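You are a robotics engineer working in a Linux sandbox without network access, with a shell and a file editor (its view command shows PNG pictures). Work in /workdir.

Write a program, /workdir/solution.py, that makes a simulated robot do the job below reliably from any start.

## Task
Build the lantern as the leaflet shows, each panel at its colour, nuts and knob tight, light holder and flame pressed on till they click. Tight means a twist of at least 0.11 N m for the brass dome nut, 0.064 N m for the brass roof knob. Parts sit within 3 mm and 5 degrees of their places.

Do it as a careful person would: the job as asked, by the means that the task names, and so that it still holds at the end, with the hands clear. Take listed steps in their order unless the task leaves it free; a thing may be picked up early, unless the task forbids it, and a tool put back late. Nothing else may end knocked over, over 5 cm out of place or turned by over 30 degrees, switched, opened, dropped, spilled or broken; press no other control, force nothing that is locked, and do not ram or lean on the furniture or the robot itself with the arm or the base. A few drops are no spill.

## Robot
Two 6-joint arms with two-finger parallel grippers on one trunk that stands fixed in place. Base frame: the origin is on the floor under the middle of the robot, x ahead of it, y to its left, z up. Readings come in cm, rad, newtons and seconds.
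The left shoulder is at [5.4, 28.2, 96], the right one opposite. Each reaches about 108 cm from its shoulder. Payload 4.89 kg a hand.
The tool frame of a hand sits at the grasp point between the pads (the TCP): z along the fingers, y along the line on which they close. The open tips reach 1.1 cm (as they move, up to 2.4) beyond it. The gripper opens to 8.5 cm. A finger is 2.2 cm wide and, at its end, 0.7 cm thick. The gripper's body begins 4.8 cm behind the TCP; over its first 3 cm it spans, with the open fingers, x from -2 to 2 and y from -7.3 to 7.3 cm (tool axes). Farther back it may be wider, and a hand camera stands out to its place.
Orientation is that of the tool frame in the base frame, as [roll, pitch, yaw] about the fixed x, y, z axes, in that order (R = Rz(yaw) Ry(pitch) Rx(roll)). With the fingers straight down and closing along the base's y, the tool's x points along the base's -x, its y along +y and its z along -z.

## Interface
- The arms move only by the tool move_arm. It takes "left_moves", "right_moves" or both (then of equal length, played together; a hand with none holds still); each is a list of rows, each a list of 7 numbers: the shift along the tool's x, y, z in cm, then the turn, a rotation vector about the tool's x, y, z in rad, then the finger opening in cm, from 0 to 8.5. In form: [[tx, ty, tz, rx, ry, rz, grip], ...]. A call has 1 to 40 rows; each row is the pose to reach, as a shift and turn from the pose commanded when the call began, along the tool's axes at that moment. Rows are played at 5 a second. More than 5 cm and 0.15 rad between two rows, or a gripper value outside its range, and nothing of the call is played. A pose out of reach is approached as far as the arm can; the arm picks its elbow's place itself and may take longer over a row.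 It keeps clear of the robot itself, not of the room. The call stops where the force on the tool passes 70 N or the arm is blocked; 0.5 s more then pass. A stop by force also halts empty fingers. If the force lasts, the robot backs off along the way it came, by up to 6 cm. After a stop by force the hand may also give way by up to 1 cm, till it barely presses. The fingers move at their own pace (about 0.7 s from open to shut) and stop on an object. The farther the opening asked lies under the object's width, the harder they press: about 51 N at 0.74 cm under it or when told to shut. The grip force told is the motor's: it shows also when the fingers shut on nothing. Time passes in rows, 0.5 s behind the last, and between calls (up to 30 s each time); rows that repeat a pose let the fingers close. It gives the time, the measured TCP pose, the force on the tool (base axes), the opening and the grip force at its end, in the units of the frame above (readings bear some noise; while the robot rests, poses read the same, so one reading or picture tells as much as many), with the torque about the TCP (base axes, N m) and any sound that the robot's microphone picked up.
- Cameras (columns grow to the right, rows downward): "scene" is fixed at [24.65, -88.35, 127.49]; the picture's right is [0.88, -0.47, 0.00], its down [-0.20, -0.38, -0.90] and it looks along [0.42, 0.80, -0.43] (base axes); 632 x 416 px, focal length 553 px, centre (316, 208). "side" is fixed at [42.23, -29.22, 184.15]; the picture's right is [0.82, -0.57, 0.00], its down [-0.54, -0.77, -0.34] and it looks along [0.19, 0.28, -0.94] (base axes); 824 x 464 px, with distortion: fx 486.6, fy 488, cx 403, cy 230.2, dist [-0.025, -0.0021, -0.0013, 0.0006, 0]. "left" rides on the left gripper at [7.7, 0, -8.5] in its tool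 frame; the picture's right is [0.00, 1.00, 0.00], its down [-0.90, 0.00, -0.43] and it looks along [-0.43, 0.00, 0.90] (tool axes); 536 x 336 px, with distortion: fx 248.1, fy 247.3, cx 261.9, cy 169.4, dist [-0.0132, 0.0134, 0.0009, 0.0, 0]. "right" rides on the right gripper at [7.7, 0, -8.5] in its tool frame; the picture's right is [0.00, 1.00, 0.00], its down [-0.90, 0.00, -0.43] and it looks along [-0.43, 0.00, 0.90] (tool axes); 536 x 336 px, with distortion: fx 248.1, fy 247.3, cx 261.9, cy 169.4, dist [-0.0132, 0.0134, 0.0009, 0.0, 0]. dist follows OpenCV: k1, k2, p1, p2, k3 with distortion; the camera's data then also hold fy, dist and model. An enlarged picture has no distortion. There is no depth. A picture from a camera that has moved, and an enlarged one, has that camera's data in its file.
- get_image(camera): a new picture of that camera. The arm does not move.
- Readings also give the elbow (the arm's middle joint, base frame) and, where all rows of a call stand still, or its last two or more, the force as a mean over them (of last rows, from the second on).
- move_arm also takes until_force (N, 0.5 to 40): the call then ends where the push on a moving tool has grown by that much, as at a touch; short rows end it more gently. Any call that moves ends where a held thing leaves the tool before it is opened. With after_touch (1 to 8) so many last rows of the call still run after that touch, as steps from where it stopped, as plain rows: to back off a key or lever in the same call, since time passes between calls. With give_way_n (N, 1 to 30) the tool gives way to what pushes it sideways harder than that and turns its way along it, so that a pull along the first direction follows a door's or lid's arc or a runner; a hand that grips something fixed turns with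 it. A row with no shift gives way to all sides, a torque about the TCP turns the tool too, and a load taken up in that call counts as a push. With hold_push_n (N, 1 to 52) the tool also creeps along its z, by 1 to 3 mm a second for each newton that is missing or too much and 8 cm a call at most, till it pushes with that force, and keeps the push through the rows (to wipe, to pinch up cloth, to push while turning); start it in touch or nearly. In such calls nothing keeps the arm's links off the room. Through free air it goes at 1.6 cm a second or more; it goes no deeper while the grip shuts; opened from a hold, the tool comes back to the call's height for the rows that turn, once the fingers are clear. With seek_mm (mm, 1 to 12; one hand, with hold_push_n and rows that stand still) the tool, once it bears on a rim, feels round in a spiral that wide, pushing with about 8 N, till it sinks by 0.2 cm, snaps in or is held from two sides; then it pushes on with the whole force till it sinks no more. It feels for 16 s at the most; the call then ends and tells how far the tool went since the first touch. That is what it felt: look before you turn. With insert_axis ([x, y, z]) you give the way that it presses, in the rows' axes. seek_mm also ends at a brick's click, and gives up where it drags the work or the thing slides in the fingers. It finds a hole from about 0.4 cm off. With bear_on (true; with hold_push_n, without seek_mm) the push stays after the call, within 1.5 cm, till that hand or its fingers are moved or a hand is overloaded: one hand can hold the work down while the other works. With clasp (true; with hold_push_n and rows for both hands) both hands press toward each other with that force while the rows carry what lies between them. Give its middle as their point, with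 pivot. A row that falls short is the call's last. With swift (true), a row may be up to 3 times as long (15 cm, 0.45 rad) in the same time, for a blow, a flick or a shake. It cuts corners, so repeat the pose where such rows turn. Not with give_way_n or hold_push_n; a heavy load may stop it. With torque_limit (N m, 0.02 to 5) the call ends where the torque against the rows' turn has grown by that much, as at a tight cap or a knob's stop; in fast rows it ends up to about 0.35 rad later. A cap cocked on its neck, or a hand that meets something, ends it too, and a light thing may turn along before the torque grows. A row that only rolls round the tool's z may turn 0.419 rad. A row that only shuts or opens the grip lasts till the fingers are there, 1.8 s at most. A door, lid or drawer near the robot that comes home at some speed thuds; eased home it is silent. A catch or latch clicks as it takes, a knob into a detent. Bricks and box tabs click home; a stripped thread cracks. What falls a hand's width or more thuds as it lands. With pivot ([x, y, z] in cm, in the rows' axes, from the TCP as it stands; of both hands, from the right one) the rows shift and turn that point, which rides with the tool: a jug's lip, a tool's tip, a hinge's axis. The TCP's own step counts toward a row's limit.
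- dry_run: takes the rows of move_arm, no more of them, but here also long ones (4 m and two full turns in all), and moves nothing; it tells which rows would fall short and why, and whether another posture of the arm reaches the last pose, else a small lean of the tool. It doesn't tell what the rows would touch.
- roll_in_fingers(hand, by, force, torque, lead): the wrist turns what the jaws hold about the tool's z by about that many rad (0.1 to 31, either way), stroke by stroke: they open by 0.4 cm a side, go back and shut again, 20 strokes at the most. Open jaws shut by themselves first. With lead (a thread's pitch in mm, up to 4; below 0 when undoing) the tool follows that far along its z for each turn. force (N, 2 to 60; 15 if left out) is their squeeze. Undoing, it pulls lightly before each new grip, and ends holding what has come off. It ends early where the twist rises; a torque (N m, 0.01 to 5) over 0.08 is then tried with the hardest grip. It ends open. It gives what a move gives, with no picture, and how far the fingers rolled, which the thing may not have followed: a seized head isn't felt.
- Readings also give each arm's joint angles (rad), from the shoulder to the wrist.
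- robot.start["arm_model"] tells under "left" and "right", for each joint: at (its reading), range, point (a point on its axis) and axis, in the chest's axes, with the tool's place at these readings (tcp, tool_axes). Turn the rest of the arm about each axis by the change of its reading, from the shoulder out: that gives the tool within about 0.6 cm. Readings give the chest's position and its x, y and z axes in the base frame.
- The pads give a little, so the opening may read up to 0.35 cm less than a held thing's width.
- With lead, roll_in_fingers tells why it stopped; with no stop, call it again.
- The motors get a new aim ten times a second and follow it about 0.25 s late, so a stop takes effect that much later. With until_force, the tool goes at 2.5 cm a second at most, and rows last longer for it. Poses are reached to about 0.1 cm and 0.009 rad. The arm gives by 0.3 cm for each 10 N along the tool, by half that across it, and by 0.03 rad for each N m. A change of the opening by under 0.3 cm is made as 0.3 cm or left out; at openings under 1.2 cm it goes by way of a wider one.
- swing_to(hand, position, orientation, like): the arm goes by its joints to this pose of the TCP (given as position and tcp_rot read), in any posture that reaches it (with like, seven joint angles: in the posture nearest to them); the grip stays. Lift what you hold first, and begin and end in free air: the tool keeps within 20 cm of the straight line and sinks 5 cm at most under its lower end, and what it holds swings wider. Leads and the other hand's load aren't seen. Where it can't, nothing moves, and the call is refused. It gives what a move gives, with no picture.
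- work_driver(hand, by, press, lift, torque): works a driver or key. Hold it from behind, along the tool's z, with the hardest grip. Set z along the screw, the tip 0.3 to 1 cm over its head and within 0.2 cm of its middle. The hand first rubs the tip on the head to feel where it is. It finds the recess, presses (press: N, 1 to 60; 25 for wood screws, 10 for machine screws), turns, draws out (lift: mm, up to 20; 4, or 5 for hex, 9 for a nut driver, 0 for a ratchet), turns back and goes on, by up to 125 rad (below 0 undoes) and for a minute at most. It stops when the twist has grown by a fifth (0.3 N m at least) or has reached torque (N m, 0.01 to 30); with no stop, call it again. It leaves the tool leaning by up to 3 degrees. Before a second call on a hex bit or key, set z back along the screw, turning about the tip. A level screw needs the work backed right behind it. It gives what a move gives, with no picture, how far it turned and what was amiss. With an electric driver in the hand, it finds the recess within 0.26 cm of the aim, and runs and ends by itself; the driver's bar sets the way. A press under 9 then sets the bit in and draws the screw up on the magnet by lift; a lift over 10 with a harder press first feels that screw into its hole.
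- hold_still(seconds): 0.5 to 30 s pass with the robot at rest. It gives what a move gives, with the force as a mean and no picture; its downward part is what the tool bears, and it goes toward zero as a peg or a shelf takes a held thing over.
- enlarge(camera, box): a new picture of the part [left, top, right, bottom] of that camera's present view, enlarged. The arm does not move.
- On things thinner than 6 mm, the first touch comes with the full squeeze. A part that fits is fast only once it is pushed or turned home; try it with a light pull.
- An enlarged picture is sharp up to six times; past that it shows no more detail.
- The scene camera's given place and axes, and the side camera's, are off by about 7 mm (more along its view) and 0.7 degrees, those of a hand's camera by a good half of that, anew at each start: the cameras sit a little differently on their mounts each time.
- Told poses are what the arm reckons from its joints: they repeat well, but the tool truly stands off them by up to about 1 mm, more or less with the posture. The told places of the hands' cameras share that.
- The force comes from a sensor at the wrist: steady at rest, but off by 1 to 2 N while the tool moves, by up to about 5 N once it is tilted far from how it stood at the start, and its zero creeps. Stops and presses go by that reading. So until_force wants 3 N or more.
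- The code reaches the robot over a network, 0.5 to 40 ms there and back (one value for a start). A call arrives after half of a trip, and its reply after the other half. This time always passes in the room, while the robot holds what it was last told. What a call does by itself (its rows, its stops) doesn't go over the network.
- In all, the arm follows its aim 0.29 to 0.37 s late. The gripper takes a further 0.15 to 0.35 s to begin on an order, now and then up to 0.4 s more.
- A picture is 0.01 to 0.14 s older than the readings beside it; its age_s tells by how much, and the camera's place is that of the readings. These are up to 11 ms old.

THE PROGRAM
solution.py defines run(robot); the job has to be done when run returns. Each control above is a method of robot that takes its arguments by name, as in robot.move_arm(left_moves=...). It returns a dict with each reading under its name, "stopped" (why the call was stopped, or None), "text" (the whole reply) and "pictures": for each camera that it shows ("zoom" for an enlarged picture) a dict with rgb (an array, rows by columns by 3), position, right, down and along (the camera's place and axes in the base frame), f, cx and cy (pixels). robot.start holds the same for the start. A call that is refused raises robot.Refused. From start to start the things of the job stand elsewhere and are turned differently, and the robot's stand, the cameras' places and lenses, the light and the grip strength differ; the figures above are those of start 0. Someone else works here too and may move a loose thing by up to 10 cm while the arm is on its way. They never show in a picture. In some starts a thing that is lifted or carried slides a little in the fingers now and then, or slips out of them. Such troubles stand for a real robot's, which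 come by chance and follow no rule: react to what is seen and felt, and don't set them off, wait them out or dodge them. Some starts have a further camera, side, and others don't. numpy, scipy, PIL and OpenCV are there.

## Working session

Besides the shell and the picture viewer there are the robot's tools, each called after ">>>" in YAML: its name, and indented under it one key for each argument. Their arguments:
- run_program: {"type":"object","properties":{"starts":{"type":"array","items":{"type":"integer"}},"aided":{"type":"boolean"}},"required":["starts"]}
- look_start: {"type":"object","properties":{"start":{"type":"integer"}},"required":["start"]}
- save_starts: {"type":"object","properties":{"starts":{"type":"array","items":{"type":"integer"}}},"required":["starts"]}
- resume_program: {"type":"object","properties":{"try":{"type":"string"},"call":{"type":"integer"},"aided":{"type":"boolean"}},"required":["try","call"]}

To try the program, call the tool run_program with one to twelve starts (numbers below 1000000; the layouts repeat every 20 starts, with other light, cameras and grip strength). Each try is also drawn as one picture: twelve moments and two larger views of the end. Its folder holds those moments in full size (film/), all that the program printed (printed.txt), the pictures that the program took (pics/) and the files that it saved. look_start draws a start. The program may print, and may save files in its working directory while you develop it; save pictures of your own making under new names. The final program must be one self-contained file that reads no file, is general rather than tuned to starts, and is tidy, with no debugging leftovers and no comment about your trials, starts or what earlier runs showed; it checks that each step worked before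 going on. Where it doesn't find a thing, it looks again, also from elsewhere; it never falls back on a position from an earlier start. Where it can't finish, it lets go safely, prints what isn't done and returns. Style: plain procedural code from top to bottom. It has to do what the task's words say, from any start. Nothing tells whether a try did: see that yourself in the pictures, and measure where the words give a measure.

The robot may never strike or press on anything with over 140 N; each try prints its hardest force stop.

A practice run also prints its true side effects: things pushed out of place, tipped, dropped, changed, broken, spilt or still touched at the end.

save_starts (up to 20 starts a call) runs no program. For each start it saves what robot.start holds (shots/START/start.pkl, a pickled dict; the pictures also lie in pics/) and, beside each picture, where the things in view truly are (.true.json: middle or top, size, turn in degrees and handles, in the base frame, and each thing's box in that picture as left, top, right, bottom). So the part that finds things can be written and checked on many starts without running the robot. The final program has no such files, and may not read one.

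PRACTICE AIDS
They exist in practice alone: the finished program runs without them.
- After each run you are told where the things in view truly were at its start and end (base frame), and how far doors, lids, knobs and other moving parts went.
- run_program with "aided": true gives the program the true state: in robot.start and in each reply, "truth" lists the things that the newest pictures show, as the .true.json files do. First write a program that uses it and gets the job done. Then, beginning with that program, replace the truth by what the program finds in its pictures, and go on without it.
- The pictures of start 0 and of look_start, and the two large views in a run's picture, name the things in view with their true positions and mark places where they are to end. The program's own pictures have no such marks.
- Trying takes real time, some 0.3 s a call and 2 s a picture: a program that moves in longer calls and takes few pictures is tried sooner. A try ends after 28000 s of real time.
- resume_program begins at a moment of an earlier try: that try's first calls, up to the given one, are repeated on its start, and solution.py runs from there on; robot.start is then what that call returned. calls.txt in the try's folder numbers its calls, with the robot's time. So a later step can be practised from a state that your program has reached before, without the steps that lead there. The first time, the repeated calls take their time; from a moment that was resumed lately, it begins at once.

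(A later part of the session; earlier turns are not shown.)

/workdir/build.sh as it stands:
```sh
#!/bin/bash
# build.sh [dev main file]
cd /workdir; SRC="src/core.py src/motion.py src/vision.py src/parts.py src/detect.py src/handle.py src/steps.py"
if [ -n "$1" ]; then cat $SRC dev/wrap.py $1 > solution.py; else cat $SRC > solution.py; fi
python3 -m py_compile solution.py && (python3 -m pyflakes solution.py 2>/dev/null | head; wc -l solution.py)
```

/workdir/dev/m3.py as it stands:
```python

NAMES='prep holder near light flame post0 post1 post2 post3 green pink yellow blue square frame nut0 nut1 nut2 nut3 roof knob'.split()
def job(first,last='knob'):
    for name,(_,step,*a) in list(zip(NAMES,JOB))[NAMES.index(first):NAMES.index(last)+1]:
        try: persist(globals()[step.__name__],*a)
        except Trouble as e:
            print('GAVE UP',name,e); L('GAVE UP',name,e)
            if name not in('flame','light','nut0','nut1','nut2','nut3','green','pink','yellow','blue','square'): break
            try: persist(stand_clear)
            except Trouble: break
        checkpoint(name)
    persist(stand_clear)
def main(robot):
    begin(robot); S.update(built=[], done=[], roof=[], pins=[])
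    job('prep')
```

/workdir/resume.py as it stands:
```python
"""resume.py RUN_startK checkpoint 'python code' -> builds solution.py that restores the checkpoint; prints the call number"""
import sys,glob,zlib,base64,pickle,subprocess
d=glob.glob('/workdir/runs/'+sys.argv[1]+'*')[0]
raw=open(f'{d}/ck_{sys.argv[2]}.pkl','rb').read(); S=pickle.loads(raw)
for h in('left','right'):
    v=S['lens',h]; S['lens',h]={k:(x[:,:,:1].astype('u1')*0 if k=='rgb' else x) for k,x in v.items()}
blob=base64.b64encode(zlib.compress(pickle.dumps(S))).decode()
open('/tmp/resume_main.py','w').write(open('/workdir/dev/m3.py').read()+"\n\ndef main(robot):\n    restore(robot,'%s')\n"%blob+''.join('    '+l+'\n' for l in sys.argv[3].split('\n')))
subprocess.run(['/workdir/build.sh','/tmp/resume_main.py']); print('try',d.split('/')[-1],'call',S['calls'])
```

```bash
cd /workdir && python3 smoke.py 0 1 2>&1 | head -30; echo ======; python3 smoke.py 0.01 8 2>&1 | tail -50
```

```text
calls 738 cpu 3 real 3
not run 706 there = frame(miss) @ S['aim', hand]
not run 707 play(hand, [raised(there, 0.2), there])
not run 714 play(hand, [raised(S['aim', hand], 0.03 * force(hand)[2])] * 2)
not run 769 places = [(-12, 6, 106), (-16, 20, 108)] if hand == 'left' else [(-14, -30, 106), (-10, -4
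not run 801 return None
not run 826 glances -= 1
not run 827 if not glances:
not run 828 return
not run 883 along, slack = SIDE_GRIPS[kind]                     # leaning over its head to stand it up
not run 884 lean, yaw = np.arccos(T[2, 2]) - MOST_LEAN - slack, bearing(-T[:3, 2])
not run 885 floor = apply(T, corners_of(kind))[:, 2].min()
not run 886 p = apply(T, along * UP) * (1, 1, 0) + (floor + 0.12) * UP
not run 887 ways = [(tips_at(p + 1.1 * np.sin(lean) * UP, yaw + a, lean, width), abs(a) * 3) for a in 
not run 888 return ways + [(tips_at(p, yaw + a + b, 0, width), 0.5 + abs(a)) for a in (0, 0.2, -0.2, 0
not run 950 go(hand, raised(S['aim', hand], 0.08))
not run 975 tries = [fit(MODELS[kind], place, (0.3, 0.04, 0.5, 0.005, 0.15, 0.02), [view], (0.6, 0.4, 
not run 976 for z in (0, 0.6) for a in (0, 0.12, -0.12)]
not run 977 x, share = max(tries + [(x, share + 0.15)], key=lambda t: t[1])
not run 986 H, tall = S['held', hand][1], tall_things()
not run 987 for need in (4.0, 2.5):
not run 988 for lookout in lookouts(hand, 'space'):
not run 989 centre = lookout[:3, 3] * (1, 1, 0) + (0, 0, TRAY)
not run 990 distance = room(survey(hand, lookout), centre, 24)
not run 991 spots = ground(centre, 16, 1.0, TRAY).reshape(-1, 3)
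not run 992 spots = spots[distance(spots) > need]
not run 993 options = []
not run 994 for R in turns if len(spots) else ():
not run 995 load = apply(frame(R=R) @ H, corners_of(kind))
not run 996 G = frame(-middle(kind, frame(R=R) @ H) * (1, 1, 0) - load[:, 2].min() * UP, R)
======
calls 897 cpu 4 real 3
calls 856 cpu 7 real 3
calls 739 cpu 10 real 3
calls 813 cpu 13 real 3
calls 764 cpu 16 real 3
calls 838 cpu 20 real 3
calls 819 cpu 23 real 3
calls 953 cpu 27 real 4
not run 714 play(hand, [raised(S['aim', hand], 0.03 * force(hand)[2])] * 2)
not run 801 return None
not run 1034 found = examine('right', kind, S['last'])
not run 1057 return
not run 1202 return [radius * level(2 * np.pi * k / count) for k in range(count)]
not run 1339 S['last'] = None
not run 1352 for a, T in twisted:
not run 1353 square = frame(T[:3, 3], post_place(a)[:3, :3])
not run 1354 G = handiest([square @ tips_at((*xy, POST_HEIGHT - 1.0), yaw + b, 0, 2.2)
not run 1355 for xy, yaw in (((0, 1.55), QUARTER), ((-1.55, 0), 0)) for b in (0, np.pi)])
not run 1356 travel('right', raised(G, 3.5), grip=3.0)
not run 1357 settle('right', raised(G, 3.5))
not run 1358 if lower('right', 3.5) < 0.3:
not run 1359 set_fingers('right', 2.0)
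not run 1360 set_fingers('right', 3.0)
not run 1456 set_down(hand)
not run 1469 begin(robot)
not run 1470 S.update(built=[], done=[], roof=[], pins=[])
not run 1471 for number, (_, step, *arguments) in enumerate(JOB):
not run 1472 try:
not run 1473 persist(step, *arguments)
not run 1474 except Trouble as trouble:
not run 1475 print('Stopped: %s. Not done: %s.' % (trouble, ', '.join(name for name, *_ in JOB[number:]
not run 1476 break
not run 1478 print('The lantern is built.')
not run 1479 try:
not run 1480 persist(stand_clear)
not run 1481 except Trouble as trouble:
not run 1482 print('The hands could not be taken away: %s.' % trouble)
```

>>> run_program:
  starts: [0,1,2,3,6,11,13,19]
  aided: true

```text
start 0: the program ran to its end; ended at 2272 s after 1037 calls; force stops 0; side effects: none; picture: runs/015_start0/film.png
truly, at the start (base frame, cm): lantern base middle [74.2, -12.2, 81.9], turned -93.0 degrees; grooved corner post middle [64.6, 19.3, 80.6], turned -84.0 degrees; yellow sun panel middle [75.8, 30.4, 80.5], turned -84.0 degrees; grooved corner post middle [65.2, 12.3, 80.6], turned 6.0 degrees; green leaf panel middle [62.2, 29.1, 80.5], turned -84.0 degrees; grooved corner post middle [73.5, 20.1, 80.6], turned 96.0 degrees; blue wave panel middle [82.5, 31.1, 80.5], turned -84.0 degrees; grooved corner post middle [74.2, 13.2, 80.6], turned -84.0 degrees; pink heart panel middle [69.0, 29.7, 80.5], turned -84.0 degrees; battery tea light middle [69.5, -37.5, 76.1], turned -92.0 degrees; lantern top frame middle [81.4, -33.8, 76.1], turned -92.0 degrees; lantern roof middle [81.0, -48.3, 77.0], turned -92.0 degrees; brass dome nut middle [61.2, -21.6, 74.9], turned -169.0 degrees; brass dome nut middle [62.9, -33.3, 75.5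], turned -92.0 degrees; brass dome nut middle [62.7, -38.3, 75.5], turned -92.0 degrees; brass dome nut middle [67.7, -43.1, 75.5], turned -150.0 degrees
truly, at the end (base frame, cm): lantern base middle [74.2, -12.1, 81.9], turned -94.0 degrees; grooved corner post middle [69.6, -6.8, 81.8], turned -92.0 degrees; yellow sun panel middle [69.3, -11.8, 81.7], turned -94.0 degrees; grooved corner post middle [78.9, -17.5, 81.8], turned 86.0 degrees; green leaf panel middle [74.0, -17.0, 81.7], turned -4.0 degrees; grooved corner post middle [68.9, -16.7, 81.8], turned -4.0 degrees; blue wave panel middle [79.3, -12.5, 81.7], turned 86.0 degrees; grooved corner post middle [79.6, -7.5, 81.8], turned 177.0 degrees; pink heart panel middle [74.6, -7.2, 81.7], turned 176.0 degrees; battery tea light middle [74.2, -12.1, 77.9], turned -94.0 degrees; lantern top frame middle [74.2, -12.1, 88.3], turned -94.0 degrees; lantern roof middle [81.5, -47.7, 77.0], turned -91.0 degrees; brass dome nut middle [69.6, -6.8, 89.7], turned -128.0 degrees; brass dome nut middle [68.9, -16.8, 89.7], turned -110.0 degrees; brass dome nut middle [79.5, -7.4, 89.7], turned -71.0 degrees; brass dome nut middle [78.9, -17.4, 89.7], turned -168.0 degrees
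GAVE UP roof the fingers did not close on the roof
calls 1037 cpu 67 real 3780

start 1: the program ran to its end; ended at 741 s after 420 calls; force stops 0; side effects: none; picture: runs/015_start1/film.png
truly, at the start (base frame, cm): lantern base middle [86.2, -17.1, 81.9], turned -100.0 degrees; grooved corner post middle [75.6, 11.5, 80.6], turned -90.0 degrees; yellow sun panel middle [87.8, 21.5, 80.5], turned -90.0 degrees; grooved corner post middle [75.6, 4.5, 80.6], turned 0.0 degrees; green leaf panel middle [74.2, 21.5, 80.5], turned -90.0 degrees; grooved corner post middle [84.6, 11.5, 80.6], turned 90.0 degrees; blue wave panel middle [94.6, 21.5, 80.5], turned -90.0 degrees; grooved corner post middle [84.6, 4.5, 80.6], turned -90.0 degrees; pink heart panel middle [81.0, 21.5, 80.5], turned -90.0 degrees; battery tea light middle [77.7, -42.8, 76.1], turned -37.0 degrees; lantern top frame middle [91.2, -37.6, 76.1], turned -95.0 degrees; lantern roof middle [90.0, -52.0, 77.0], turned -95.0 degrees; brass dome nut middle [73.2, -31.1, 75.5], turned -95.0 degrees; brass dome nut middle [72.8, -36.1, 75.5], turned -95.0 degrees; brass dome nut middle [70.7, -42.1, 75.5], turned 9.0 degrees; brass dome nut middle [72.0, -46.0, 75.5], turned -95.0 degrees
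truly, at the end (base frame, cm): lantern base middle [81.1, -17.5, 81.9], turned -101.0 degrees; grooved corner post middle [86.9, -13.6, 81.8], turned 169.0 degrees; yellow sun panel middle [87.8, 21.5, 80.5], turned -90.0 degrees; grooved corner post middle [84.9, -23.4, 81.8], turned 80.0 degrees; green leaf panel middle [74.2, 21.5, 80.5], turned -90.0 degrees; grooved corner post middle [84.6, 11.5, 80.6], turned 90.0 degrees; blue wave panel middle [94.6, 21.5, 80.5], turned -90.0 degrees; grooved corner post middle [84.6, 4.5, 80.6], turned -90.0 degrees; pink heart panel middle [81.0, 21.5, 80.5], turned -90.0 degrees; battery tea light middle [81.1, -17.6, 77.9], turned -49.0 degrees; lantern top frame middle [91.2, -37.6, 76.1], turned -95.0 degrees; lantern roof middle [90.0, -52.0, 77.0], turned -95.0 degrees; brass dome nut middle [73.2, -31.1, 75.5], turned -95.0 degrees; brass dome nut middle [72.8, -36.1, 75.5], turned -95.0 degrees; brass dome nut middle [70.7, -42.1, 75.5], turned 9.0 degrees; brass dome nut middle [72.0, -46.0, 75.5], turned -95.0 degrees
GAVE UP post2 the post lies where the hand cannot take it
calls 420 cpu 60 real 903

start 2: the program ran to its end; ended at 924 s after 548 calls; force stops 0; side effects: ln post2 is still touched; picture: runs/015_start2/film.png
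truly, at the start (base frame, cm): lantern base middle [76.2, -16.1, 81.9], turned -88.0 degrees; grooved corner post middle [64.5, 15.2, 80.6], turned -96.0 degrees; yellow sun panel middle [77.6, 23.9, 80.5], turned -96.0 degrees; grooved corner post middle [63.8, 8.2, 80.6], turned -6.0 degrees; green leaf panel middle [64.1, 25.3, 80.5], turned -96.0 degrees; grooved corner post middle [73.4, 14.3, 80.6], turned 84.0 degrees; blue wave panel middle [84.4, 23.3, 80.5], turned -96.0 degrees; grooved corner post middle [72.8, 7.3, 80.6], turned -96.0 degrees; pink heart panel middle [70.9, 24.6, 80.5], turned -96.0 degrees; battery tea light middle [69.2, -41.2, 76.1], turned -86.0 degrees; lantern top frame middle [80.7, -36.3, 76.1], turned -86.0 degrees; lantern roof middle [84.1, -50.9, 77.0], turned -111.0 degrees; brass dome nut middle [61.8, -32.7, 75.5], turned -86.0 degrees; brass dome nut middle [59.8, -39.3, 75.5], turned 94.0 degrees; brass dome nut middle [64.4, -40.9, 75.5], turned -114.0 degrees; brass dome nut middle [67.5, -45.9, 75.5], turned 99.0 degrees
truly, at the end (base frame, cm): lantern base middle [72.8, -20.2, 82.4], turned -74.0 degrees; grooved corner post middle [76.3, -14.0, 81.9], turned -165.0 degrees; yellow sun panel middle [77.6, 23.9, 80.5], turned -96.0 degrees; grooved corner post middle [72.6, -18.8, 94.9], turned -80.0 degrees; green leaf panel middle [64.1, 25.3, 80.5], turned -96.0 degrees; grooved corner post middle [78.9, -23.7, 82.6], turned 105.0 degrees; blue wave panel middle [84.4, 23.3, 80.5], turned -96.0 degrees; grooved corner post middle [66.6, -16.8, 82.0], turned -72.0 degrees; pink heart panel middle [70.9, 24.6, 80.5], turned -96.0 degrees; battery tea light middle [72.8, -20.5, 78.4], turned -72.0 degrees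; lantern top frame middle [80.6, -36.4, 76.1], turned -86.0 degrees; lantern roof middle [84.1, -51.0, 77.0], turned -111.0 degrees; brass dome nut middle [61.8, -32.8, 75.5], turned -86.0 degrees; brass dome nut middle [59.7, -39.5, 75.5], turned 94.0 degrees; brass dome nut middle [64.3, -41.1, 75.5], turned -113.0 degrees; brass dome nut middle [67.5, -46.0, 75.5], turned 100.0 degrees
GAVE UP post3 the rod on the lantern is not to be seen
FAILED , in job
    persist(stand_clear)
    ~~~~~~~^^^^^^^^^^^^^
  File "solution.py", line 1440, in persist
    raise Trouble(trouble)
<run_path>.Trouble: the post does not sit in the fingers as it should

calls 548 cpu 79 real 1431

start 3: the program ran to its end; ended at 3804 s after 2010 calls; force stops 0; side effects: none; picture: runs/015_start3/film.png
truly, at the start (base frame, cm): lantern base middle [70.8, -22.2, 81.9], turned -75.0 degrees; grooved corner post middle [60.7, 8.6, 80.6], turned -94.0 degrees; yellow sun panel middle [73.7, 17.6, 80.5], turned -94.0 degrees; grooved corner post middle [60.2, 1.6, 80.6], turned -4.0 degrees; green leaf panel middle [60.1, 18.7, 80.5], turned -94.0 degrees; grooved corner post middle [69.7, 7.9, 80.6], turned 86.0 degrees; blue wave panel middle [80.5, 17.1, 80.5], turned -94.0 degrees; grooved corner post middle [69.2, 0.9, 80.6], turned -94.0 degrees; pink heart panel middle [66.9, 18.2, 80.5], turned -94.0 degrees; battery tea light middle [64.6, -47.0, 76.1], turned -88.0 degrees; lantern top frame middle [76.3, -42.5, 76.1], turned -88.0 degrees; lantern roof middle [76.8, -57.0, 77.0], turned -88.0 degrees; brass dome nut middle [58.9, -39.2, 75.5], turned 133.0 degrees; brass dome nut middle [57.8, -43.2, 75.5], turned -88.0 degrees; brass dome nut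 middle [58.0, -48.2, 75.5], turned -88.0 degrees; brass dome nut middle [58.2, -53.2, 75.5], turned -88.0 degrees
truly, at the end (base frame, cm): lantern base middle [70.7, -22.2, 81.9], turned -76.0 degrees; grooved corner post middle [76.8, -25.8, 81.8], turned 105.0 degrees; yellow sun panel middle [54.6, 8.7, 75.2], turned 178.0 degrees; grooved corner post middle [74.4, -16.2, 81.8], turned -165.0 degrees; green leaf panel middle [72.0, -27.0, 81.7], turned 14.0 degrees; grooved corner post middle [67.1, -28.2, 81.8], turned 12.0 degrees; blue wave panel middle [75.6, -21.0, 81.7], turned 104.0 degrees; grooved corner post middle [64.7, -18.6, 81.8], turned -76.0 degrees; pink heart panel middle [69.5, -17.4, 81.7], turned -166.0 degrees; battery tea light middle [70.7, -22.2, 77.9], turned -77.0 degrees; lantern top frame middle [70.7, -22.2, 88.3], turned -166.0 degrees; lantern roof middle [70.8, -22.2, 90.5], turned -75.0 degrees; brass dome nut middle [64.7, -18.6, 89.7], turned -16.0 degrees; brass dome nut middle [76.8, -25.8, 89.7], turned -101.0 degrees; brass dome nut middle [74.4, -16.1, 89.7], turned -91.0 degrees; brass dome nut middle [67.1, -28.3, 89.7], turned -97.0 degrees
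GAVE UP green the green is not to be found
GAVE UP yellow the yellow is not to be found
calls 2010 cpu 144 real 5517

start 6: the program ran to its end; ended at 2533 s after 1084 calls; force stops 0; side effects: none; picture: runs/015_start6/film.png
truly, at the start (base frame, cm): lantern base middle [81.0, -12.5, 81.9], turned -90.0 degrees; grooved corner post middle [68.8, 18.7, 80.6], turned -90.0 degrees; yellow sun panel middle [81.1, 28.6, 80.5], turned -90.0 degrees; grooved corner post middle [68.8, 11.7, 80.6], turned 0.0 degrees; green leaf panel middle [67.5, 28.7, 80.5], turned -90.0 degrees; grooved corner post middle [77.8, 18.6, 80.6], turned 90.0 degrees; blue wave panel middle [87.9, 28.5, 80.5], turned -90.0 degrees; grooved corner post middle [77.8, 11.6, 80.6], turned -90.0 degrees; pink heart panel middle [74.3, 28.6, 80.5], turned -90.0 degrees; battery tea light middle [74.8, -37.5, 76.1], turned -90.0 degrees; lantern top frame middle [89.5, -30.1, 76.0], turned 86.0 degrees; lantern roof middle [88.8, -45.1, 77.0], turned -13.0 degrees; brass dome nut middle [68.1, -28.5, 75.5], turned -90.0 degrees; brass dome nut middle [65.9, -32.8, 75.5], turned -134.0 degrees; brass dome nut middle [68.1, -38.5, 75.5], turned -90.0 degrees; brass dome nut middle [68.1, -43.5, 75.5], turned -90.0 degrees
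truly, at the end (base frame, cm): lantern base middle [79.5, -12.6, 81.9], turned -90.0 degrees; grooved corner post middle [84.5, -7.5, 81.8], turned -179.0 degrees; yellow sun panel middle [74.6, -12.6, 81.7], turned -89.0 degrees; grooved corner post middle [84.6, -17.6, 81.8], turned 90.0 degrees; green leaf panel middle [79.6, -17.6, 81.7], turned 1.0 degrees; grooved corner post middle [74.5, -7.7, 81.8], turned -90.0 degrees; blue wave panel middle [84.5, -12.5, 81.7], turned 91.0 degrees; grooved corner post middle [74.6, -17.7, 81.8], turned -1.0 degrees; pink heart panel middle [79.4, -7.6, 81.7], turned -179.0 degrees; battery tea light middle [79.6, -12.6, 77.9], turned -47.0 degrees; lantern top frame middle [79.5, -12.6, 88.3], turned 90.0 degrees; lantern roof middle [79.5, -12.6, 90.5], turned -89.0 degrees; brass dome nut middle [84.6, -17.6, 89.7], turned -100.0 degrees; brass dome nut middle [74.5, -7.6, 89.7], turned -118.0 degrees; brass dome nut middle [84.5, -7.6, 89.7], turned -92.0 degrees; brass dome nut middle [74.6, -17.6, 89.7], turned -107.0 degrees
calls 1084 cpu 125 real 4333

start 11: the program ran to its end; ended at 3711 s after 1824 calls; force stops 0; side effects: none; picture: runs/015_start11/film.png
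truly, at the start (base frame, cm): lantern base middle [72.0, -8.7, 81.9], turned -89.0 degrees; grooved corner post middle [58.9, 23.4, 80.6], turned -90.0 degrees; yellow sun panel middle [71.1, 33.4, 80.5], turned -90.0 degrees; grooved corner post middle [58.9, 16.4, 80.6], turned 0.0 degrees; green leaf panel middle [57.5, 33.4, 80.5], turned -90.0 degrees; grooved corner post middle [67.9, 23.4, 80.6], turned 90.0 degrees; blue wave panel middle [77.9, 33.4, 80.5], turned -90.0 degrees; grooved corner post middle [67.9, 16.4, 80.6], turned -90.0 degrees; pink heart panel middle [64.3, 33.4, 80.5], turned -90.0 degrees; battery tea light middle [64.0, -30.8, 76.1], turned -91.0 degrees; lantern top frame middle [75.8, -26.9, 76.1], turned -91.0 degrees; lantern roof middle [74.7, -41.9, 77.0], turned -157.0 degrees; brass dome nut middle [58.6, -19.7, 75.5], turned 59.0 degrees; brass dome nut middle [57.3, -26.7, 75.5], turned -91.0 degrees; brass dome nut middle [57.3, -31.7, 75.5], turned -91.0 degrees; brass dome nut middle [57.2, -36.7, 75.5], turned -91.0 degrees
truly, at the end (base frame, cm): lantern base middle [71.8, -8.7, 81.9], turned -91.0 degrees; grooved corner post middle [76.7, -13.7, 81.8], turned 89.0 degrees; yellow sun panel middle [66.8, -8.6, 81.7], turned -90.0 degrees; grooved corner post middle [76.8, -3.8, 81.8], turned -178.0 degrees; green leaf panel middle [71.7, -13.7, 81.7], turned 0.0 degrees; grooved corner post middle [66.8, -13.6, 81.8], turned -1.0 degrees; blue wave panel middle [66.6, 23.3, 76.0], turned -4.0 degrees; grooved corner post middle [66.9, -3.6, 81.8], turned -91.0 degrees; pink heart panel middle [71.8, -3.7, 81.7], turned 179.0 degrees; battery tea light middle [71.8, -8.6, 77.9], turned -91.0 degrees; lantern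 top frame middle [71.7, -8.6, 88.3], turned -91.0 degrees; lantern roof middle [71.8, -8.7, 90.5], turned -1.0 degrees; brass dome nut middle [76.7, -13.7, 89.7], turned -51.0 degrees; brass dome nut middle [66.8, -3.6, 89.7], turned -63.0 degrees; brass dome nut middle [76.8, -3.7, 89.7], turned -60.0 degrees; brass dome nut middle [66.7, -13.6, 89.7], turned -110.0 degrees
GAVE UP blue the blue is not to be found
GAVE UP knob the knob is not to be found
calls 1824 cpu 181 real 5515

start 13: the program ran to its end; ended at 2821 s after 1386 calls; force stops 0; side effects: none; picture: runs/015_start13/film.png
truly, at the start (base frame, cm): lantern base middle [71.8, -7.5, 81.9], turned -97.0 degrees; grooved corner post middle [60.4, 26.1, 80.6], turned -96.0 degrees; yellow sun panel middle [73.6, 34.8, 80.5], turned -96.0 degrees; grooved corner post middle [59.7, 19.2, 80.6], turned -6.0 degrees; green leaf panel middle [60.0, 36.2, 80.5], turned -96.0 degrees; grooved corner post middle [69.3, 25.2, 80.6], turned 84.0 degrees; blue wave panel middle [80.3, 34.1, 80.5], turned -96.0 degrees; grooved corner post middle [68.6, 18.3, 80.6], turned -96.0 degrees; pink heart panel middle [66.8, 35.5, 80.5], turned -96.0 degrees; battery tea light middle [64.8, -32.5, 76.1], turned -90.0 degrees; lantern top frame middle [76.6, -28.5, 76.1], turned -90.0 degrees; lantern roof middle [76.6, -43.0, 77.0], turned -90.0 degrees; brass dome nut middle [53.2, -18.4, 74.9], turned -4.0 degrees; brass dome nut middle [58.1, -28.5, 75.5], turned -90.0 degrees; brass dome nut middle [58.1, -33.5, 75.5], turned -90.0 degrees; brass dome nut middle [58.1, -38.5, 75.5], turned -90.0 degrees
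truly, at the end (base frame, cm): lantern base middle [71.7, -7.6, 81.9], turned -97.0 degrees; grooved corner post middle [76.0, -13.2, 81.8], turned 83.0 degrees; yellow sun panel middle [66.7, -7.0, 81.7], turned -98.0 degrees; grooved corner post middle [77.3, -3.3, 81.8], turned 173.0 degrees; green leaf panel middle [71.0, -12.5, 81.7], turned -7.0 degrees; grooved corner post middle [67.4, -2.0, 81.8], turned -97.0 degrees; blue wave panel middle [76.6, -8.2, 81.7], turned 83.0 degrees; grooved corner post middle [66.1, -11.9, 81.8], turned -7.0 degrees; pink heart panel middle [72.3, -2.6, 81.7], turned 173.0 degrees; battery tea light middle [71.7, -7.6, 77.9], turned -97.0 degrees; lantern top frame middle [71.7, -7.6, 88.3], turned -97.0 degrees; lantern roof middle [71.7, -7.6, 90.5], turned -95.0 degrees; brass dome nut middle [67.4, -2.0, 89.7], turned 47.0 degrees; brass dome nut middle [66.1, -11.9, 89.7], turned -64.0 degrees; brass dome nut middle [77.3, -3.2, 89.7], turned -79.0 degrees; brass dome nut middle [76.1, -13.2, 89.7], turned -101.0 degrees
calls 1386 cpu 81 real 4911

start 19: the program ran to its end; ended at 897 s after 554 calls; force stops 0; side effects: none; picture: runs/015_start19/film.png
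truly, at the start (base frame, cm): lantern base middle [86.4, -13.0, 81.9], turned -93.0 degrees; grooved corner post middle [74.3, 19.6, 80.6], turned -87.0 degrees; yellow sun panel middle [86.0, 30.2, 80.5], turned -87.0 degrees; grooved corner post middle [74.6, 12.6, 80.6], turned 3.0 degrees; green leaf panel middle [72.4, 29.5, 80.5], turned -87.0 degrees; grooved corner post middle [83.2, 20.0, 80.6], turned 93.0 degrees; blue wave panel middle [92.8, 30.5, 80.5], turned -87.0 degrees; grooved corner post middle [83.6, 13.0, 80.6], turned -87.0 degrees; pink heart panel middle [79.2, 29.8, 80.5], turned -87.0 degrees; battery tea light middle [78.6, -36.1, 76.1], turned 1.0 degrees; lantern top frame middle [91.6, -33.5, 76.1], turned -90.0 degrees; lantern roof middle [91.6, -48.0, 77.0], turned -90.0 degrees; brass dome nut middle [68.1, -24.6, 74.9], turned 110.0 degrees; brass dome nut middle [73.2, -31.9, 75.5], turned 73.0 degrees; brass dome nut middle [71.7, -39.9, 75.5], turned -112.0 degrees; brass dome nut middle [75.2, -46.0, 75.5], turned -173.0 degrees
truly, at the end (base frame, cm): lantern base middle [80.0, -13.0, 81.9], turned -93.0 degrees; grooved corner post middle [84.8, -18.2, 81.8], turned 87.0 degrees; yellow sun panel middle [86.0, 30.2, 80.5], turned -87.0 degrees; grooved corner post middle [85.3, -8.3, 81.8], turned 177.0 degrees; green leaf panel middle [72.4, 29.5, 80.5], turned -87.0 degrees; grooved corner post middle [75.3, -7.8, 82.3], turned -87.0 degrees; blue wave panel middle [92.8, 30.5, 80.5], turned -87.0 degrees; grooved corner post middle [68.3, -59.1, 80.0], turned -90.0 degrees; pink heart panel middle [79.2, 29.8, 80.5], turned -87.0 degrees; battery tea light middle [80.0, -13.0, 77.9], turned -3.0 degrees; lantern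 top frame middle [91.6, -33.5, 76.1], turned -90.0 degrees; lantern roof middle [91.6, -48.0, 77.0], turned -90.0 degrees; brass dome nut middle [68.1, -24.6, 74.9], turned 110.0 degrees; brass dome nut middle [73.2, -31.9, 75.5], turned 73.0 degrees; brass dome nut middle [71.7, -39.9, 75.5], turned -112.0 degrees; brass dome nut middle [75.2, -46.0, 75.5], turned -173.0 degrees
GAVE UP post2 the rod on the lantern is not to be seen
calls 554 cpu 61 real 1226
```

```bash
cd /workdir; python3 lg.py 015 | cut -c1-130 | awk '{k=$0; sub(/^ *[0-9]+ [0-9.]+ /,"",k); if(k==p){n++} else {if(n)print "       (x" n+1 ")"; n=0; print}; p=k}'
```

```text
015_start0 last:  872 2017.5 CHECKPOINT nut3
      547 900.4 !! put_panel the post on the lantern is not to be seen
      761 1532.8 !! take the nut is no longer where it was seen
      889 2044.5 !! take the roof slipped out of the fingers
      918 2089.2 !! take the fingers did not close on the roof
       (x5)
     1034 2266.5 GAVE UP roof the fingers did not close on the roof
015_start1 last:  312 538.8 CHECKPOINT post1
      69 124.8 !! press the load slipped out of the fingers
      200 351.4 !! put_flame the flame does not click home
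      323 561.5 !! take the post lies where the hand cannot take it
       (x6)
      418 735.5 GAVE UP post2 the post lies where the hand cannot take it
015_start2 last:  357 606.1 CHECKPOINT post2
      70 117.4 !! press the load slipped out of the fingers
      102 171.9 !! take the light is no longer where it was seen
      213 357.7 !! put_flame the flame does not click home
      404 681.4 !! check_hold the post does not sit in the fingers as it should
      416 701.0 !! put_post the rod on the lantern is not to be seen
       (x5)
      498 855.5 GAVE UP post3 the rod on the lantern is not to be seen
      500 856.6 !! check_hold the post does not sit in the fingers as it should
       (x6)
015_start3 last: 2008 3799.2 CHECKPOINT knob
      235 346.2 !! enter the flame does not go in
       (x2)
      629 951.3 !! put_panel the green panel does not sit at its place
      666 1005.5 !! locate the green is not to be found
       (x5)
      810 1211.4 GAVE UP green the green is not to be found
      893 1354.8 !! hand_over the yellow slipped out of the fingers
     1005 1533.9 !! locate the yellow is not to be found
       (x5)
     1417 2178.1 GAVE UP yellow the yellow is not to be found
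     1586 2415.8 !! take the frame slipped out of the fingers
       (x2)
     1899 3480.0 !! set_down the knob slipped out of the fingers
     1933 3533.1 !! free_place the knob slipped out of the fingers
015_start6 last: 1082 2528.3 CHECKPOINT knob
      75 131.9 !! press the load slipped out of the fingers
     1027 2380.3 !! screw_on the knob does not go tight
     1055 2466.1 !! locate the base is not to be found
015_start11 last: 1504 3024.8 CHECKPOINT roof
      71 121.2 !! press the load slipped out of the fingers
      147 242.8 !! take the flame slipped out of the fingers
      612 1026.1 !! enter the yellow does not go in
      675 1126.9 !! hand_over the blue slipped out of the fingers
      775 1288.5 !! locate the blue is not to be found
       (x5)
     1167 1918.2 GAVE UP blue the blue is not to be found
     1223 1982.9 !! put_frame the rod on the lantern is not to be seen
     1340 2309.3 !! hover the lantern has been moved
       (x2)
     1582 3277.8 !! screw_on the knob does not go tight
     1610 3340.3 !! locate the base is not to be found
     1684 3471.6 !! screw_on the knob is not to be found
       (x3)
     1822 3707.3 GAVE UP knob the knob is not to be found
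015_start13 last: 1384 2816.4 CHECKPOINT knob
      164 246.9 !! take something is in the way of the fingers at the flame
      207 315.5 !! take the fingers did not close on the flame
      754 1180.5 !! enter the yellow does not go in
     1072 1600.6 !! enter the frame does not go in
015_start19 last:  355 585.7 CHECKPOINT post1
      77 129.6 !! press the load slipped out of the fingers
      298 488.6 !! free_place the post slipped out of the fingers
      411 681.2 !! seat the post slipped out of the fingers
      493 807.1 !! seat the post does not go down to its place
      506 827.3 !! put_post the rod on the lantern is not to be seen
       (x4)
      542 879.9 GAVE UP post2 the rod on the lantern is not to be seen
```

View /workdir/runs/015_start6/film.png

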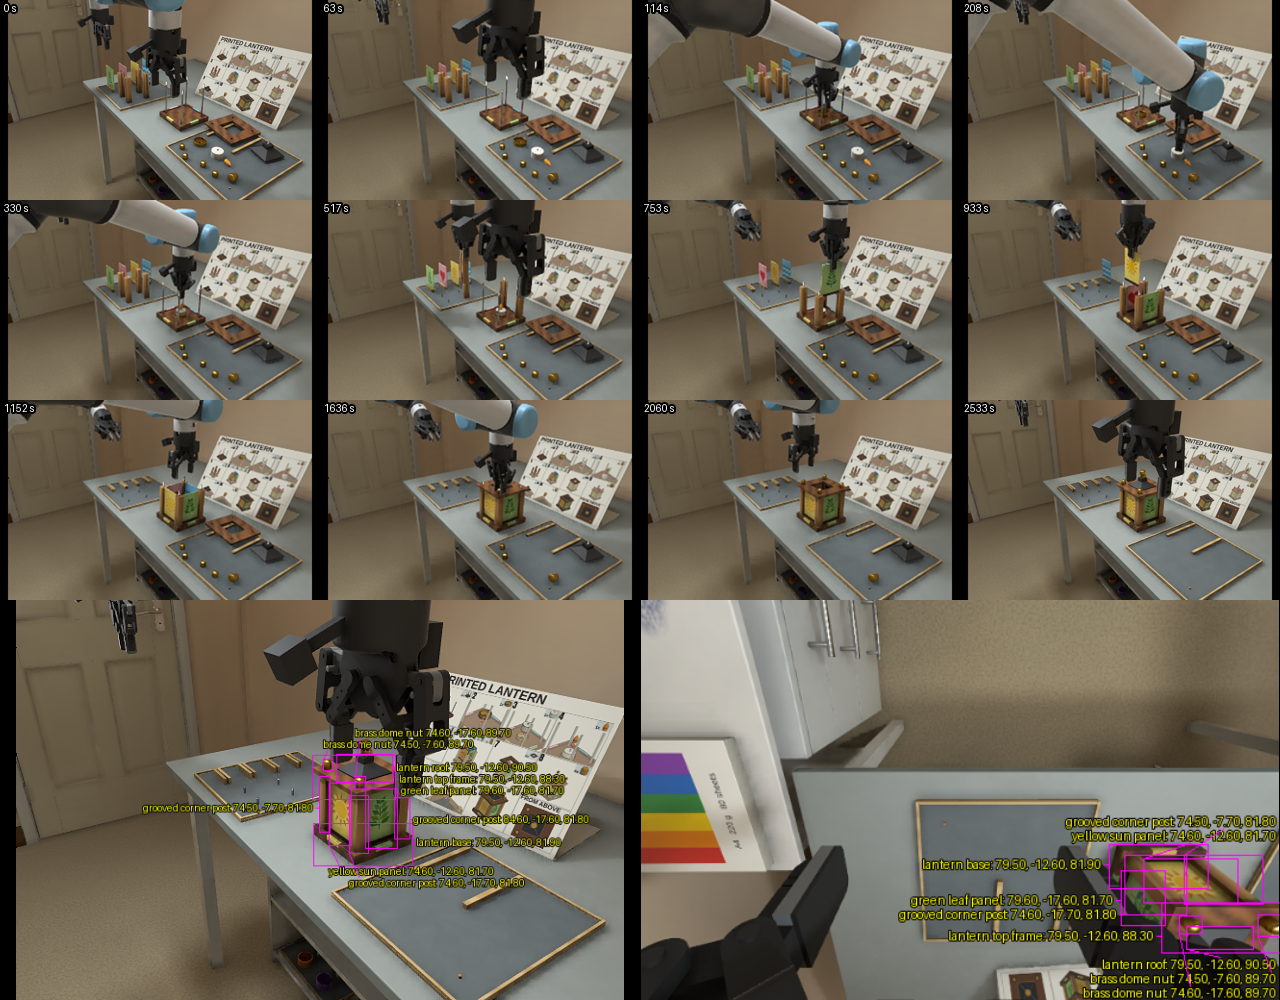

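```bash
cd /workdir && python3 lg.py 015_start1 58 82 | cut -c1-200; python3 lg.py 015_start1 178 225 | cut -c1-200;  python3 lg.py 015_start1 312 324 | cut -c1-200
```

```text
 60 105.1 move r {u3.0} [86.04 -17.02 78.61] F [0. 0.1 -0.6] w 4.48 | 
 61 106.6 move r {u4.0} [86.07 -17.02 78.39] F [0.3 -0.1 0.8] w 4.48 | s5 TOUCH
 66 117.1 move r {u5.0} [86.28 -17.13 79.64] F [0.3 -0.1 0.8] w 3.51 | s17 TOUCH
 67 119.8 move r {'hold_push_n': 12} [86.3 -17.12 79.61] F [-2.8 -0.8 11.3] w 3.56 | 
 68 123.5 move r {'hold_push_n': 22} [86.27 -17.11 79.24] F [-2.6 -0.4 19.] w 4.63 | heard: snap
 69 124.8 move r {} [86.3 -17.22 79.55] F [-1.6 -0.3 3.8] w 3.49 | s2 (right hand): the held thing left the tool; the commanded pose is now the measured one
 69 124.8 !! press the load slipped out of the fingers
 69 124.8 !! put_holder the load slipped out of the fingers
 69 124.8 back_off
 78 139.5 meas #22 base n2 sh 0.80 [86.1 -17.06 74.01] yaw -9.9 tilt 0.0 TRUE [86.1, -17.0] z74.0 y-100.0 t0
 78 139.5 -> find_lantern 0.11
 78 139.5 put_holder
 181 319.7 meas #59 base n1 sh 0.85 [81.3 -17.14 74.01] yaw -11.3 tilt 0.2 TRUE [81.3, -17.1] z74.0 y-101.0 t0
 181 319.7 -> seems_unmoved 1.0
 182 319.7 -> check_hold [0.01 -0.05 2.71] yaw 120.0 tilt 179.6
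 184 322.0 move r {u4.0} [81.31 -17.04 82.46] F [0.5 1. 0.1] w 1.27 | 
 184 322.0 -> hover [81.3 -17.03 82.49] yaw 168.7 tilt 179.6
 185 324.2 move r {u3.0} [81.32 -17.04 81.67] F [0.6 0.2 0.1] w 1.27 | 
 186 325.4 move r {u4.0} [81.32 -17.06 81.51] F [0.3 0. 0.5] w 1.27 | s3 TOUCH
 191 335.2 move r {u5.0} [81.36 -16.72 83.84] F [0.2 0.5 1.] w 0.0 | s17 TOUCH
 192 337.9 move r {'hold_push_n': 12} [81.4 -16.69 83.78] F [-0.9 0.4 11.3] w 0.0 | 
 193 340.6 move r {'hold_push_n': 22} [81.55 -16.69 83.64] F [0.3 -0.3 23.2] w 0.0 | 
 194 343.3 move r {'hold_push_n': 32} [81.57 -16.19 82.77] F [3.2 11.5 31.4] w 0.0 | 
 195 345.9 move r {'hold_push_n': 42} [81.73 -15.43 81.51] F [6.3 26.3 39.3] w 0.0 | heard: snap
 200 351.4 -> press -2.15
 200 351.4 !! put_flame the flame does not click home
 200 351.4 back_off
 209 366.0 meas #61 base n2 sh 0.81 [81.15 -17.48 74.] yaw -11.1 tilt 0.1 TRUE [81.2, -17.4] z74.0 y-101.0 t0
 209 366.0 -> find_lantern 0.41
 209 366.0 put_flame
 214 373.4 meas #62 light n2 sh 0.64 [81.16 -17.55 76.29] yaw -11.1 tilt 0.2 TRUE [81.1, -17.5] z76.3 y-48.0 t0
 219 380.8 meas #63 flame n2 sh 0.73 [81.13 -17.51 78.68] yaw -11.1 tilt 0.1 
 219 380.8 -> is_there 1.0
 223 390.9 move r {u5.0} [81.21 -17.16 83.72] F [0.2 0. 0.9] w 0.0 | s18 TOUCH
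 224 392.0 -> press 0.06
 224 392.0 CHECKPOINT flame
 224 392.0 put_post
 224 392.0 -> is_there 0.0
 312 538.8 meas #91 post n2 sh 0.62 [84.94 -23.41 75.81] yaw 170.9 tilt 0.0 TRUE [84.9, -23.4] z75.8 y80.0 t0
 312 538.8 -> is_there 1.0
 312 538.8 CHECKPOINT post1
 312 538.8 put_post
 312 538.8 -> is_there 0.0
 317 546.7 meas #92 rod n2 sh 0.71 [77.16 -11.68 89.69] yaw -11.1 tilt 0.0 
 319 550.3 detect post 0.59(84,5) 0.52(84,12) 0.39(80,-12) 0.37(75,-11) 0.35(63,-16)
 323 561.5 meas #93 post n2 sh 0.90 [84.59 4.48 74.65] yaw -0.2 tilt 0.1 TRUE [84.6, 4.5] z74.6 y-90.0 t0 ag 0.70
 323 561.5 take right post
 323 561.5 !! take the post lies where the hand cannot take it
 323 561.5 !! put_post the post lies where the hand cannot take it
 323 561.5 back_off
```

```bash
cd /workdir && for s in 0 2 3 6 11 13 19; do echo == $s; python3 lg.py 015_start$s 30 330 'hold_push|-> press|u5.0|does not|put_post' | awk '/put_post/{exit} {print}' | sed 's/move r //; s/hold_push_n//' | cut -c1-110; done
```

```text
== 0
 70 113.7 {'': 12} [74.32 -12.21 79.52] F [-3. -0.7 13.] w 3.51 | 
 71 116.4 {'': 22} [74.27 -12.22 79.43] F [-5.1 -0.9 21.1] w 3.56 | heard: snap
 75 120.6 -> press 0.04
 179 281.1 {'': 12} [74.35 -11.83 83.65] F [-0.7 -0.4 13.1] w 0.0 | 
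 180 283.7 {'': 22} [74.42 -11.84 83.5] F [-2.8 -0.8 22.9] w 0.0 | heard: snap
 184 287.9 -> press -0.09
== 2
 67 110.6 {'': 12} [76.22 -16.11 79.59] F [-3.6 -0.7 12.5] w 3.53 | 
 68 113.3 {'': 22} [76.23 -16.12 79.58] F [-5.3 -0.3 22.2] w 3.6 | 
 69 116.0 {'': 32} [76.21 -16.1 79.49] F [-6.5 -2.5 32.3] w 3.38 | heard: snap
 87 147.3 -> press -0.01
 204 341.6 {'': 12} [76.13 -15.75 83.76] F [-0.7 0.5 11.4] w 0.0 | 
 205 344.2 {'': 22} [76.25 -15.67 83.55] F [0.4 1.6 21.2] w 0.0 | 
 206 346.9 {'': 32} [76.29 -15.65 83.5] F [-2.2 0.5 31.8] w 0.0 | 
 207 349.6 {'': 42} [76.31 -15.65 83.48] F [-4.2 0.8 43.1] w 0.0 | 
 208 352.3 {'': 52} [76.26 -15.08 82.74] F [-1.7 14.2 44.8] w 0.0 | 
 213 357.7 -> press -0.98
 213 357.7 !! put_flame the flame does not click home
 236 398.3 {'': 12} [76.17 -15.69 83.66] F [0.1 1.8 11.1] w 0.0 | heard: snap
 240 402.6 -> press -0.06
== 3
 64 105.8 {'': 12} [70.8 -22.2 79.57] F [-1.1 0.6 11.] w 3.53 | 
 65 108.4 {'': 22} [70.77 -22.18 79.44] F [-5.5 -1.5 21.7] w 3.6 | heard: snap
 69 112.4 -> press -0.03
 235 346.2 !! enter the flame does not go in
 235 346.2 !! put_flame the flame does not go in
== 6
 70 119.9 {'': 12} [81.05 -12.45 79.94] F [1.4 0.2 11.5] w 3.56 | 
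 71 122.5 {'': 22} [81.12 -12.44 80.] F [-1.4 0. 22.5] w 3.31 | 
 72 125.2 {'': 32} [81.12 -12.45 79.99] F [-2.6 1.1 31.9] w 3.31 | 
 73 127.8 {'': 42} [81.11 -12.43 79.98] F [-3.7 -0.9 42.6] w 3.31 | 
 74 130.4 {'': 52} [81.11 -12.38 79.42] F [-7.2 -1.5 55.] w 3.84 | heard: snap
 95 164.3 -> press -0.02
 204 337.5 {'': 12} [79.55 -12.13 83.78] F [-0.4 0. 12.4] w 0.0 | 
 205 340.1 {'': 22} [79.51 -12.13 83.61] F [-1.8 -0.2 21.6] w 0.0 | heard: snap
 210 345.2 -> press -0.15
== 11
 67 113.3 {'': 12} [72.06 -8.68 79.63] F [-3.4 -1.6 12.9] w 3.56 | 
 68 116.0 {'': 22} [72.06 -8.65 79.65] F [-4.9 -0.7 22.1] w 3.28 | 
 69 118.7 {'': 32} [72.03 -8.65 79.51] F [-3.6 -0.8 29.7] w 3.28 | heard: snap
 89 152.7 -> press -0.01
 224 373.5 {'': 12} [72.03 -8.3 83.74] F [-0.8 -0.3 12.1] w 0.0 | 
 225 376.2 {'': 22} [72.01 -8.28 83.58] F [-1.8 -1.3 21.9] w 0.0 | heard: snap
 229 380.6 -> press -0.14
== 13
 68 111.5 {'': 12} [71.83 -7.51 79.6] F [-3. -2. 12.3] w 3.56 | 
 69 114.1 {'': 22} [71.79 -7.55 79.47] F [-4.6 -1. 22.4] w 3.61 | heard: snap
 74 119.2 -> press -0.08
 291 447.8 {'': 12} [71.76 -7.2 83.76] F [-1.5 -1. 12.1] w 0.0 | 
 292 450.4 {'': 22} [71.81 -7.13 83.66] F [1. 0.2 22.3] w 0.0 | 
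 293 453.0 {'': 32} [71.86 -7.18 83.64] F [-1. -0.6 33.] w 0.0 | 
 294 455.7 {'': 42} [71.86 -7.18 83.63] F [-1.4 -0.6 42.5] w 0.0 | 
 295 458.3 {'': 52} [71.89 -7.14 83.62] F [-3.6 -1.9 51.9] w 0.0 | 
 300 463.4 -> press -0.12
== 19
 72 121.4 {'': 12} [86.42 -12.99 79.57] F [-2.6 -0.8 11.8] w 3.52 | 
 73 124.0 {'': 22} [86.41 -13.03 79.55] F [-4. -0.8 22.6] w 3.6 | 
 74 126.7 {'': 32} [86.39 -12.98 79.47] F [-6.5 -0.8 33.2] w 3.4 | heard: snap
 98 163.3 -> press 0.0
 205 335.7 {'': 12} [80.07 -12.58 83.72] F [-0.4 0. 12.] w 0.0 | 
 206 338.4 {'': 22} [80.04 -12.58 83.58] F [-2.4 -0.6 22.9] w 0.0 | heard: snap
 211 343.6 -> press -0.11
```

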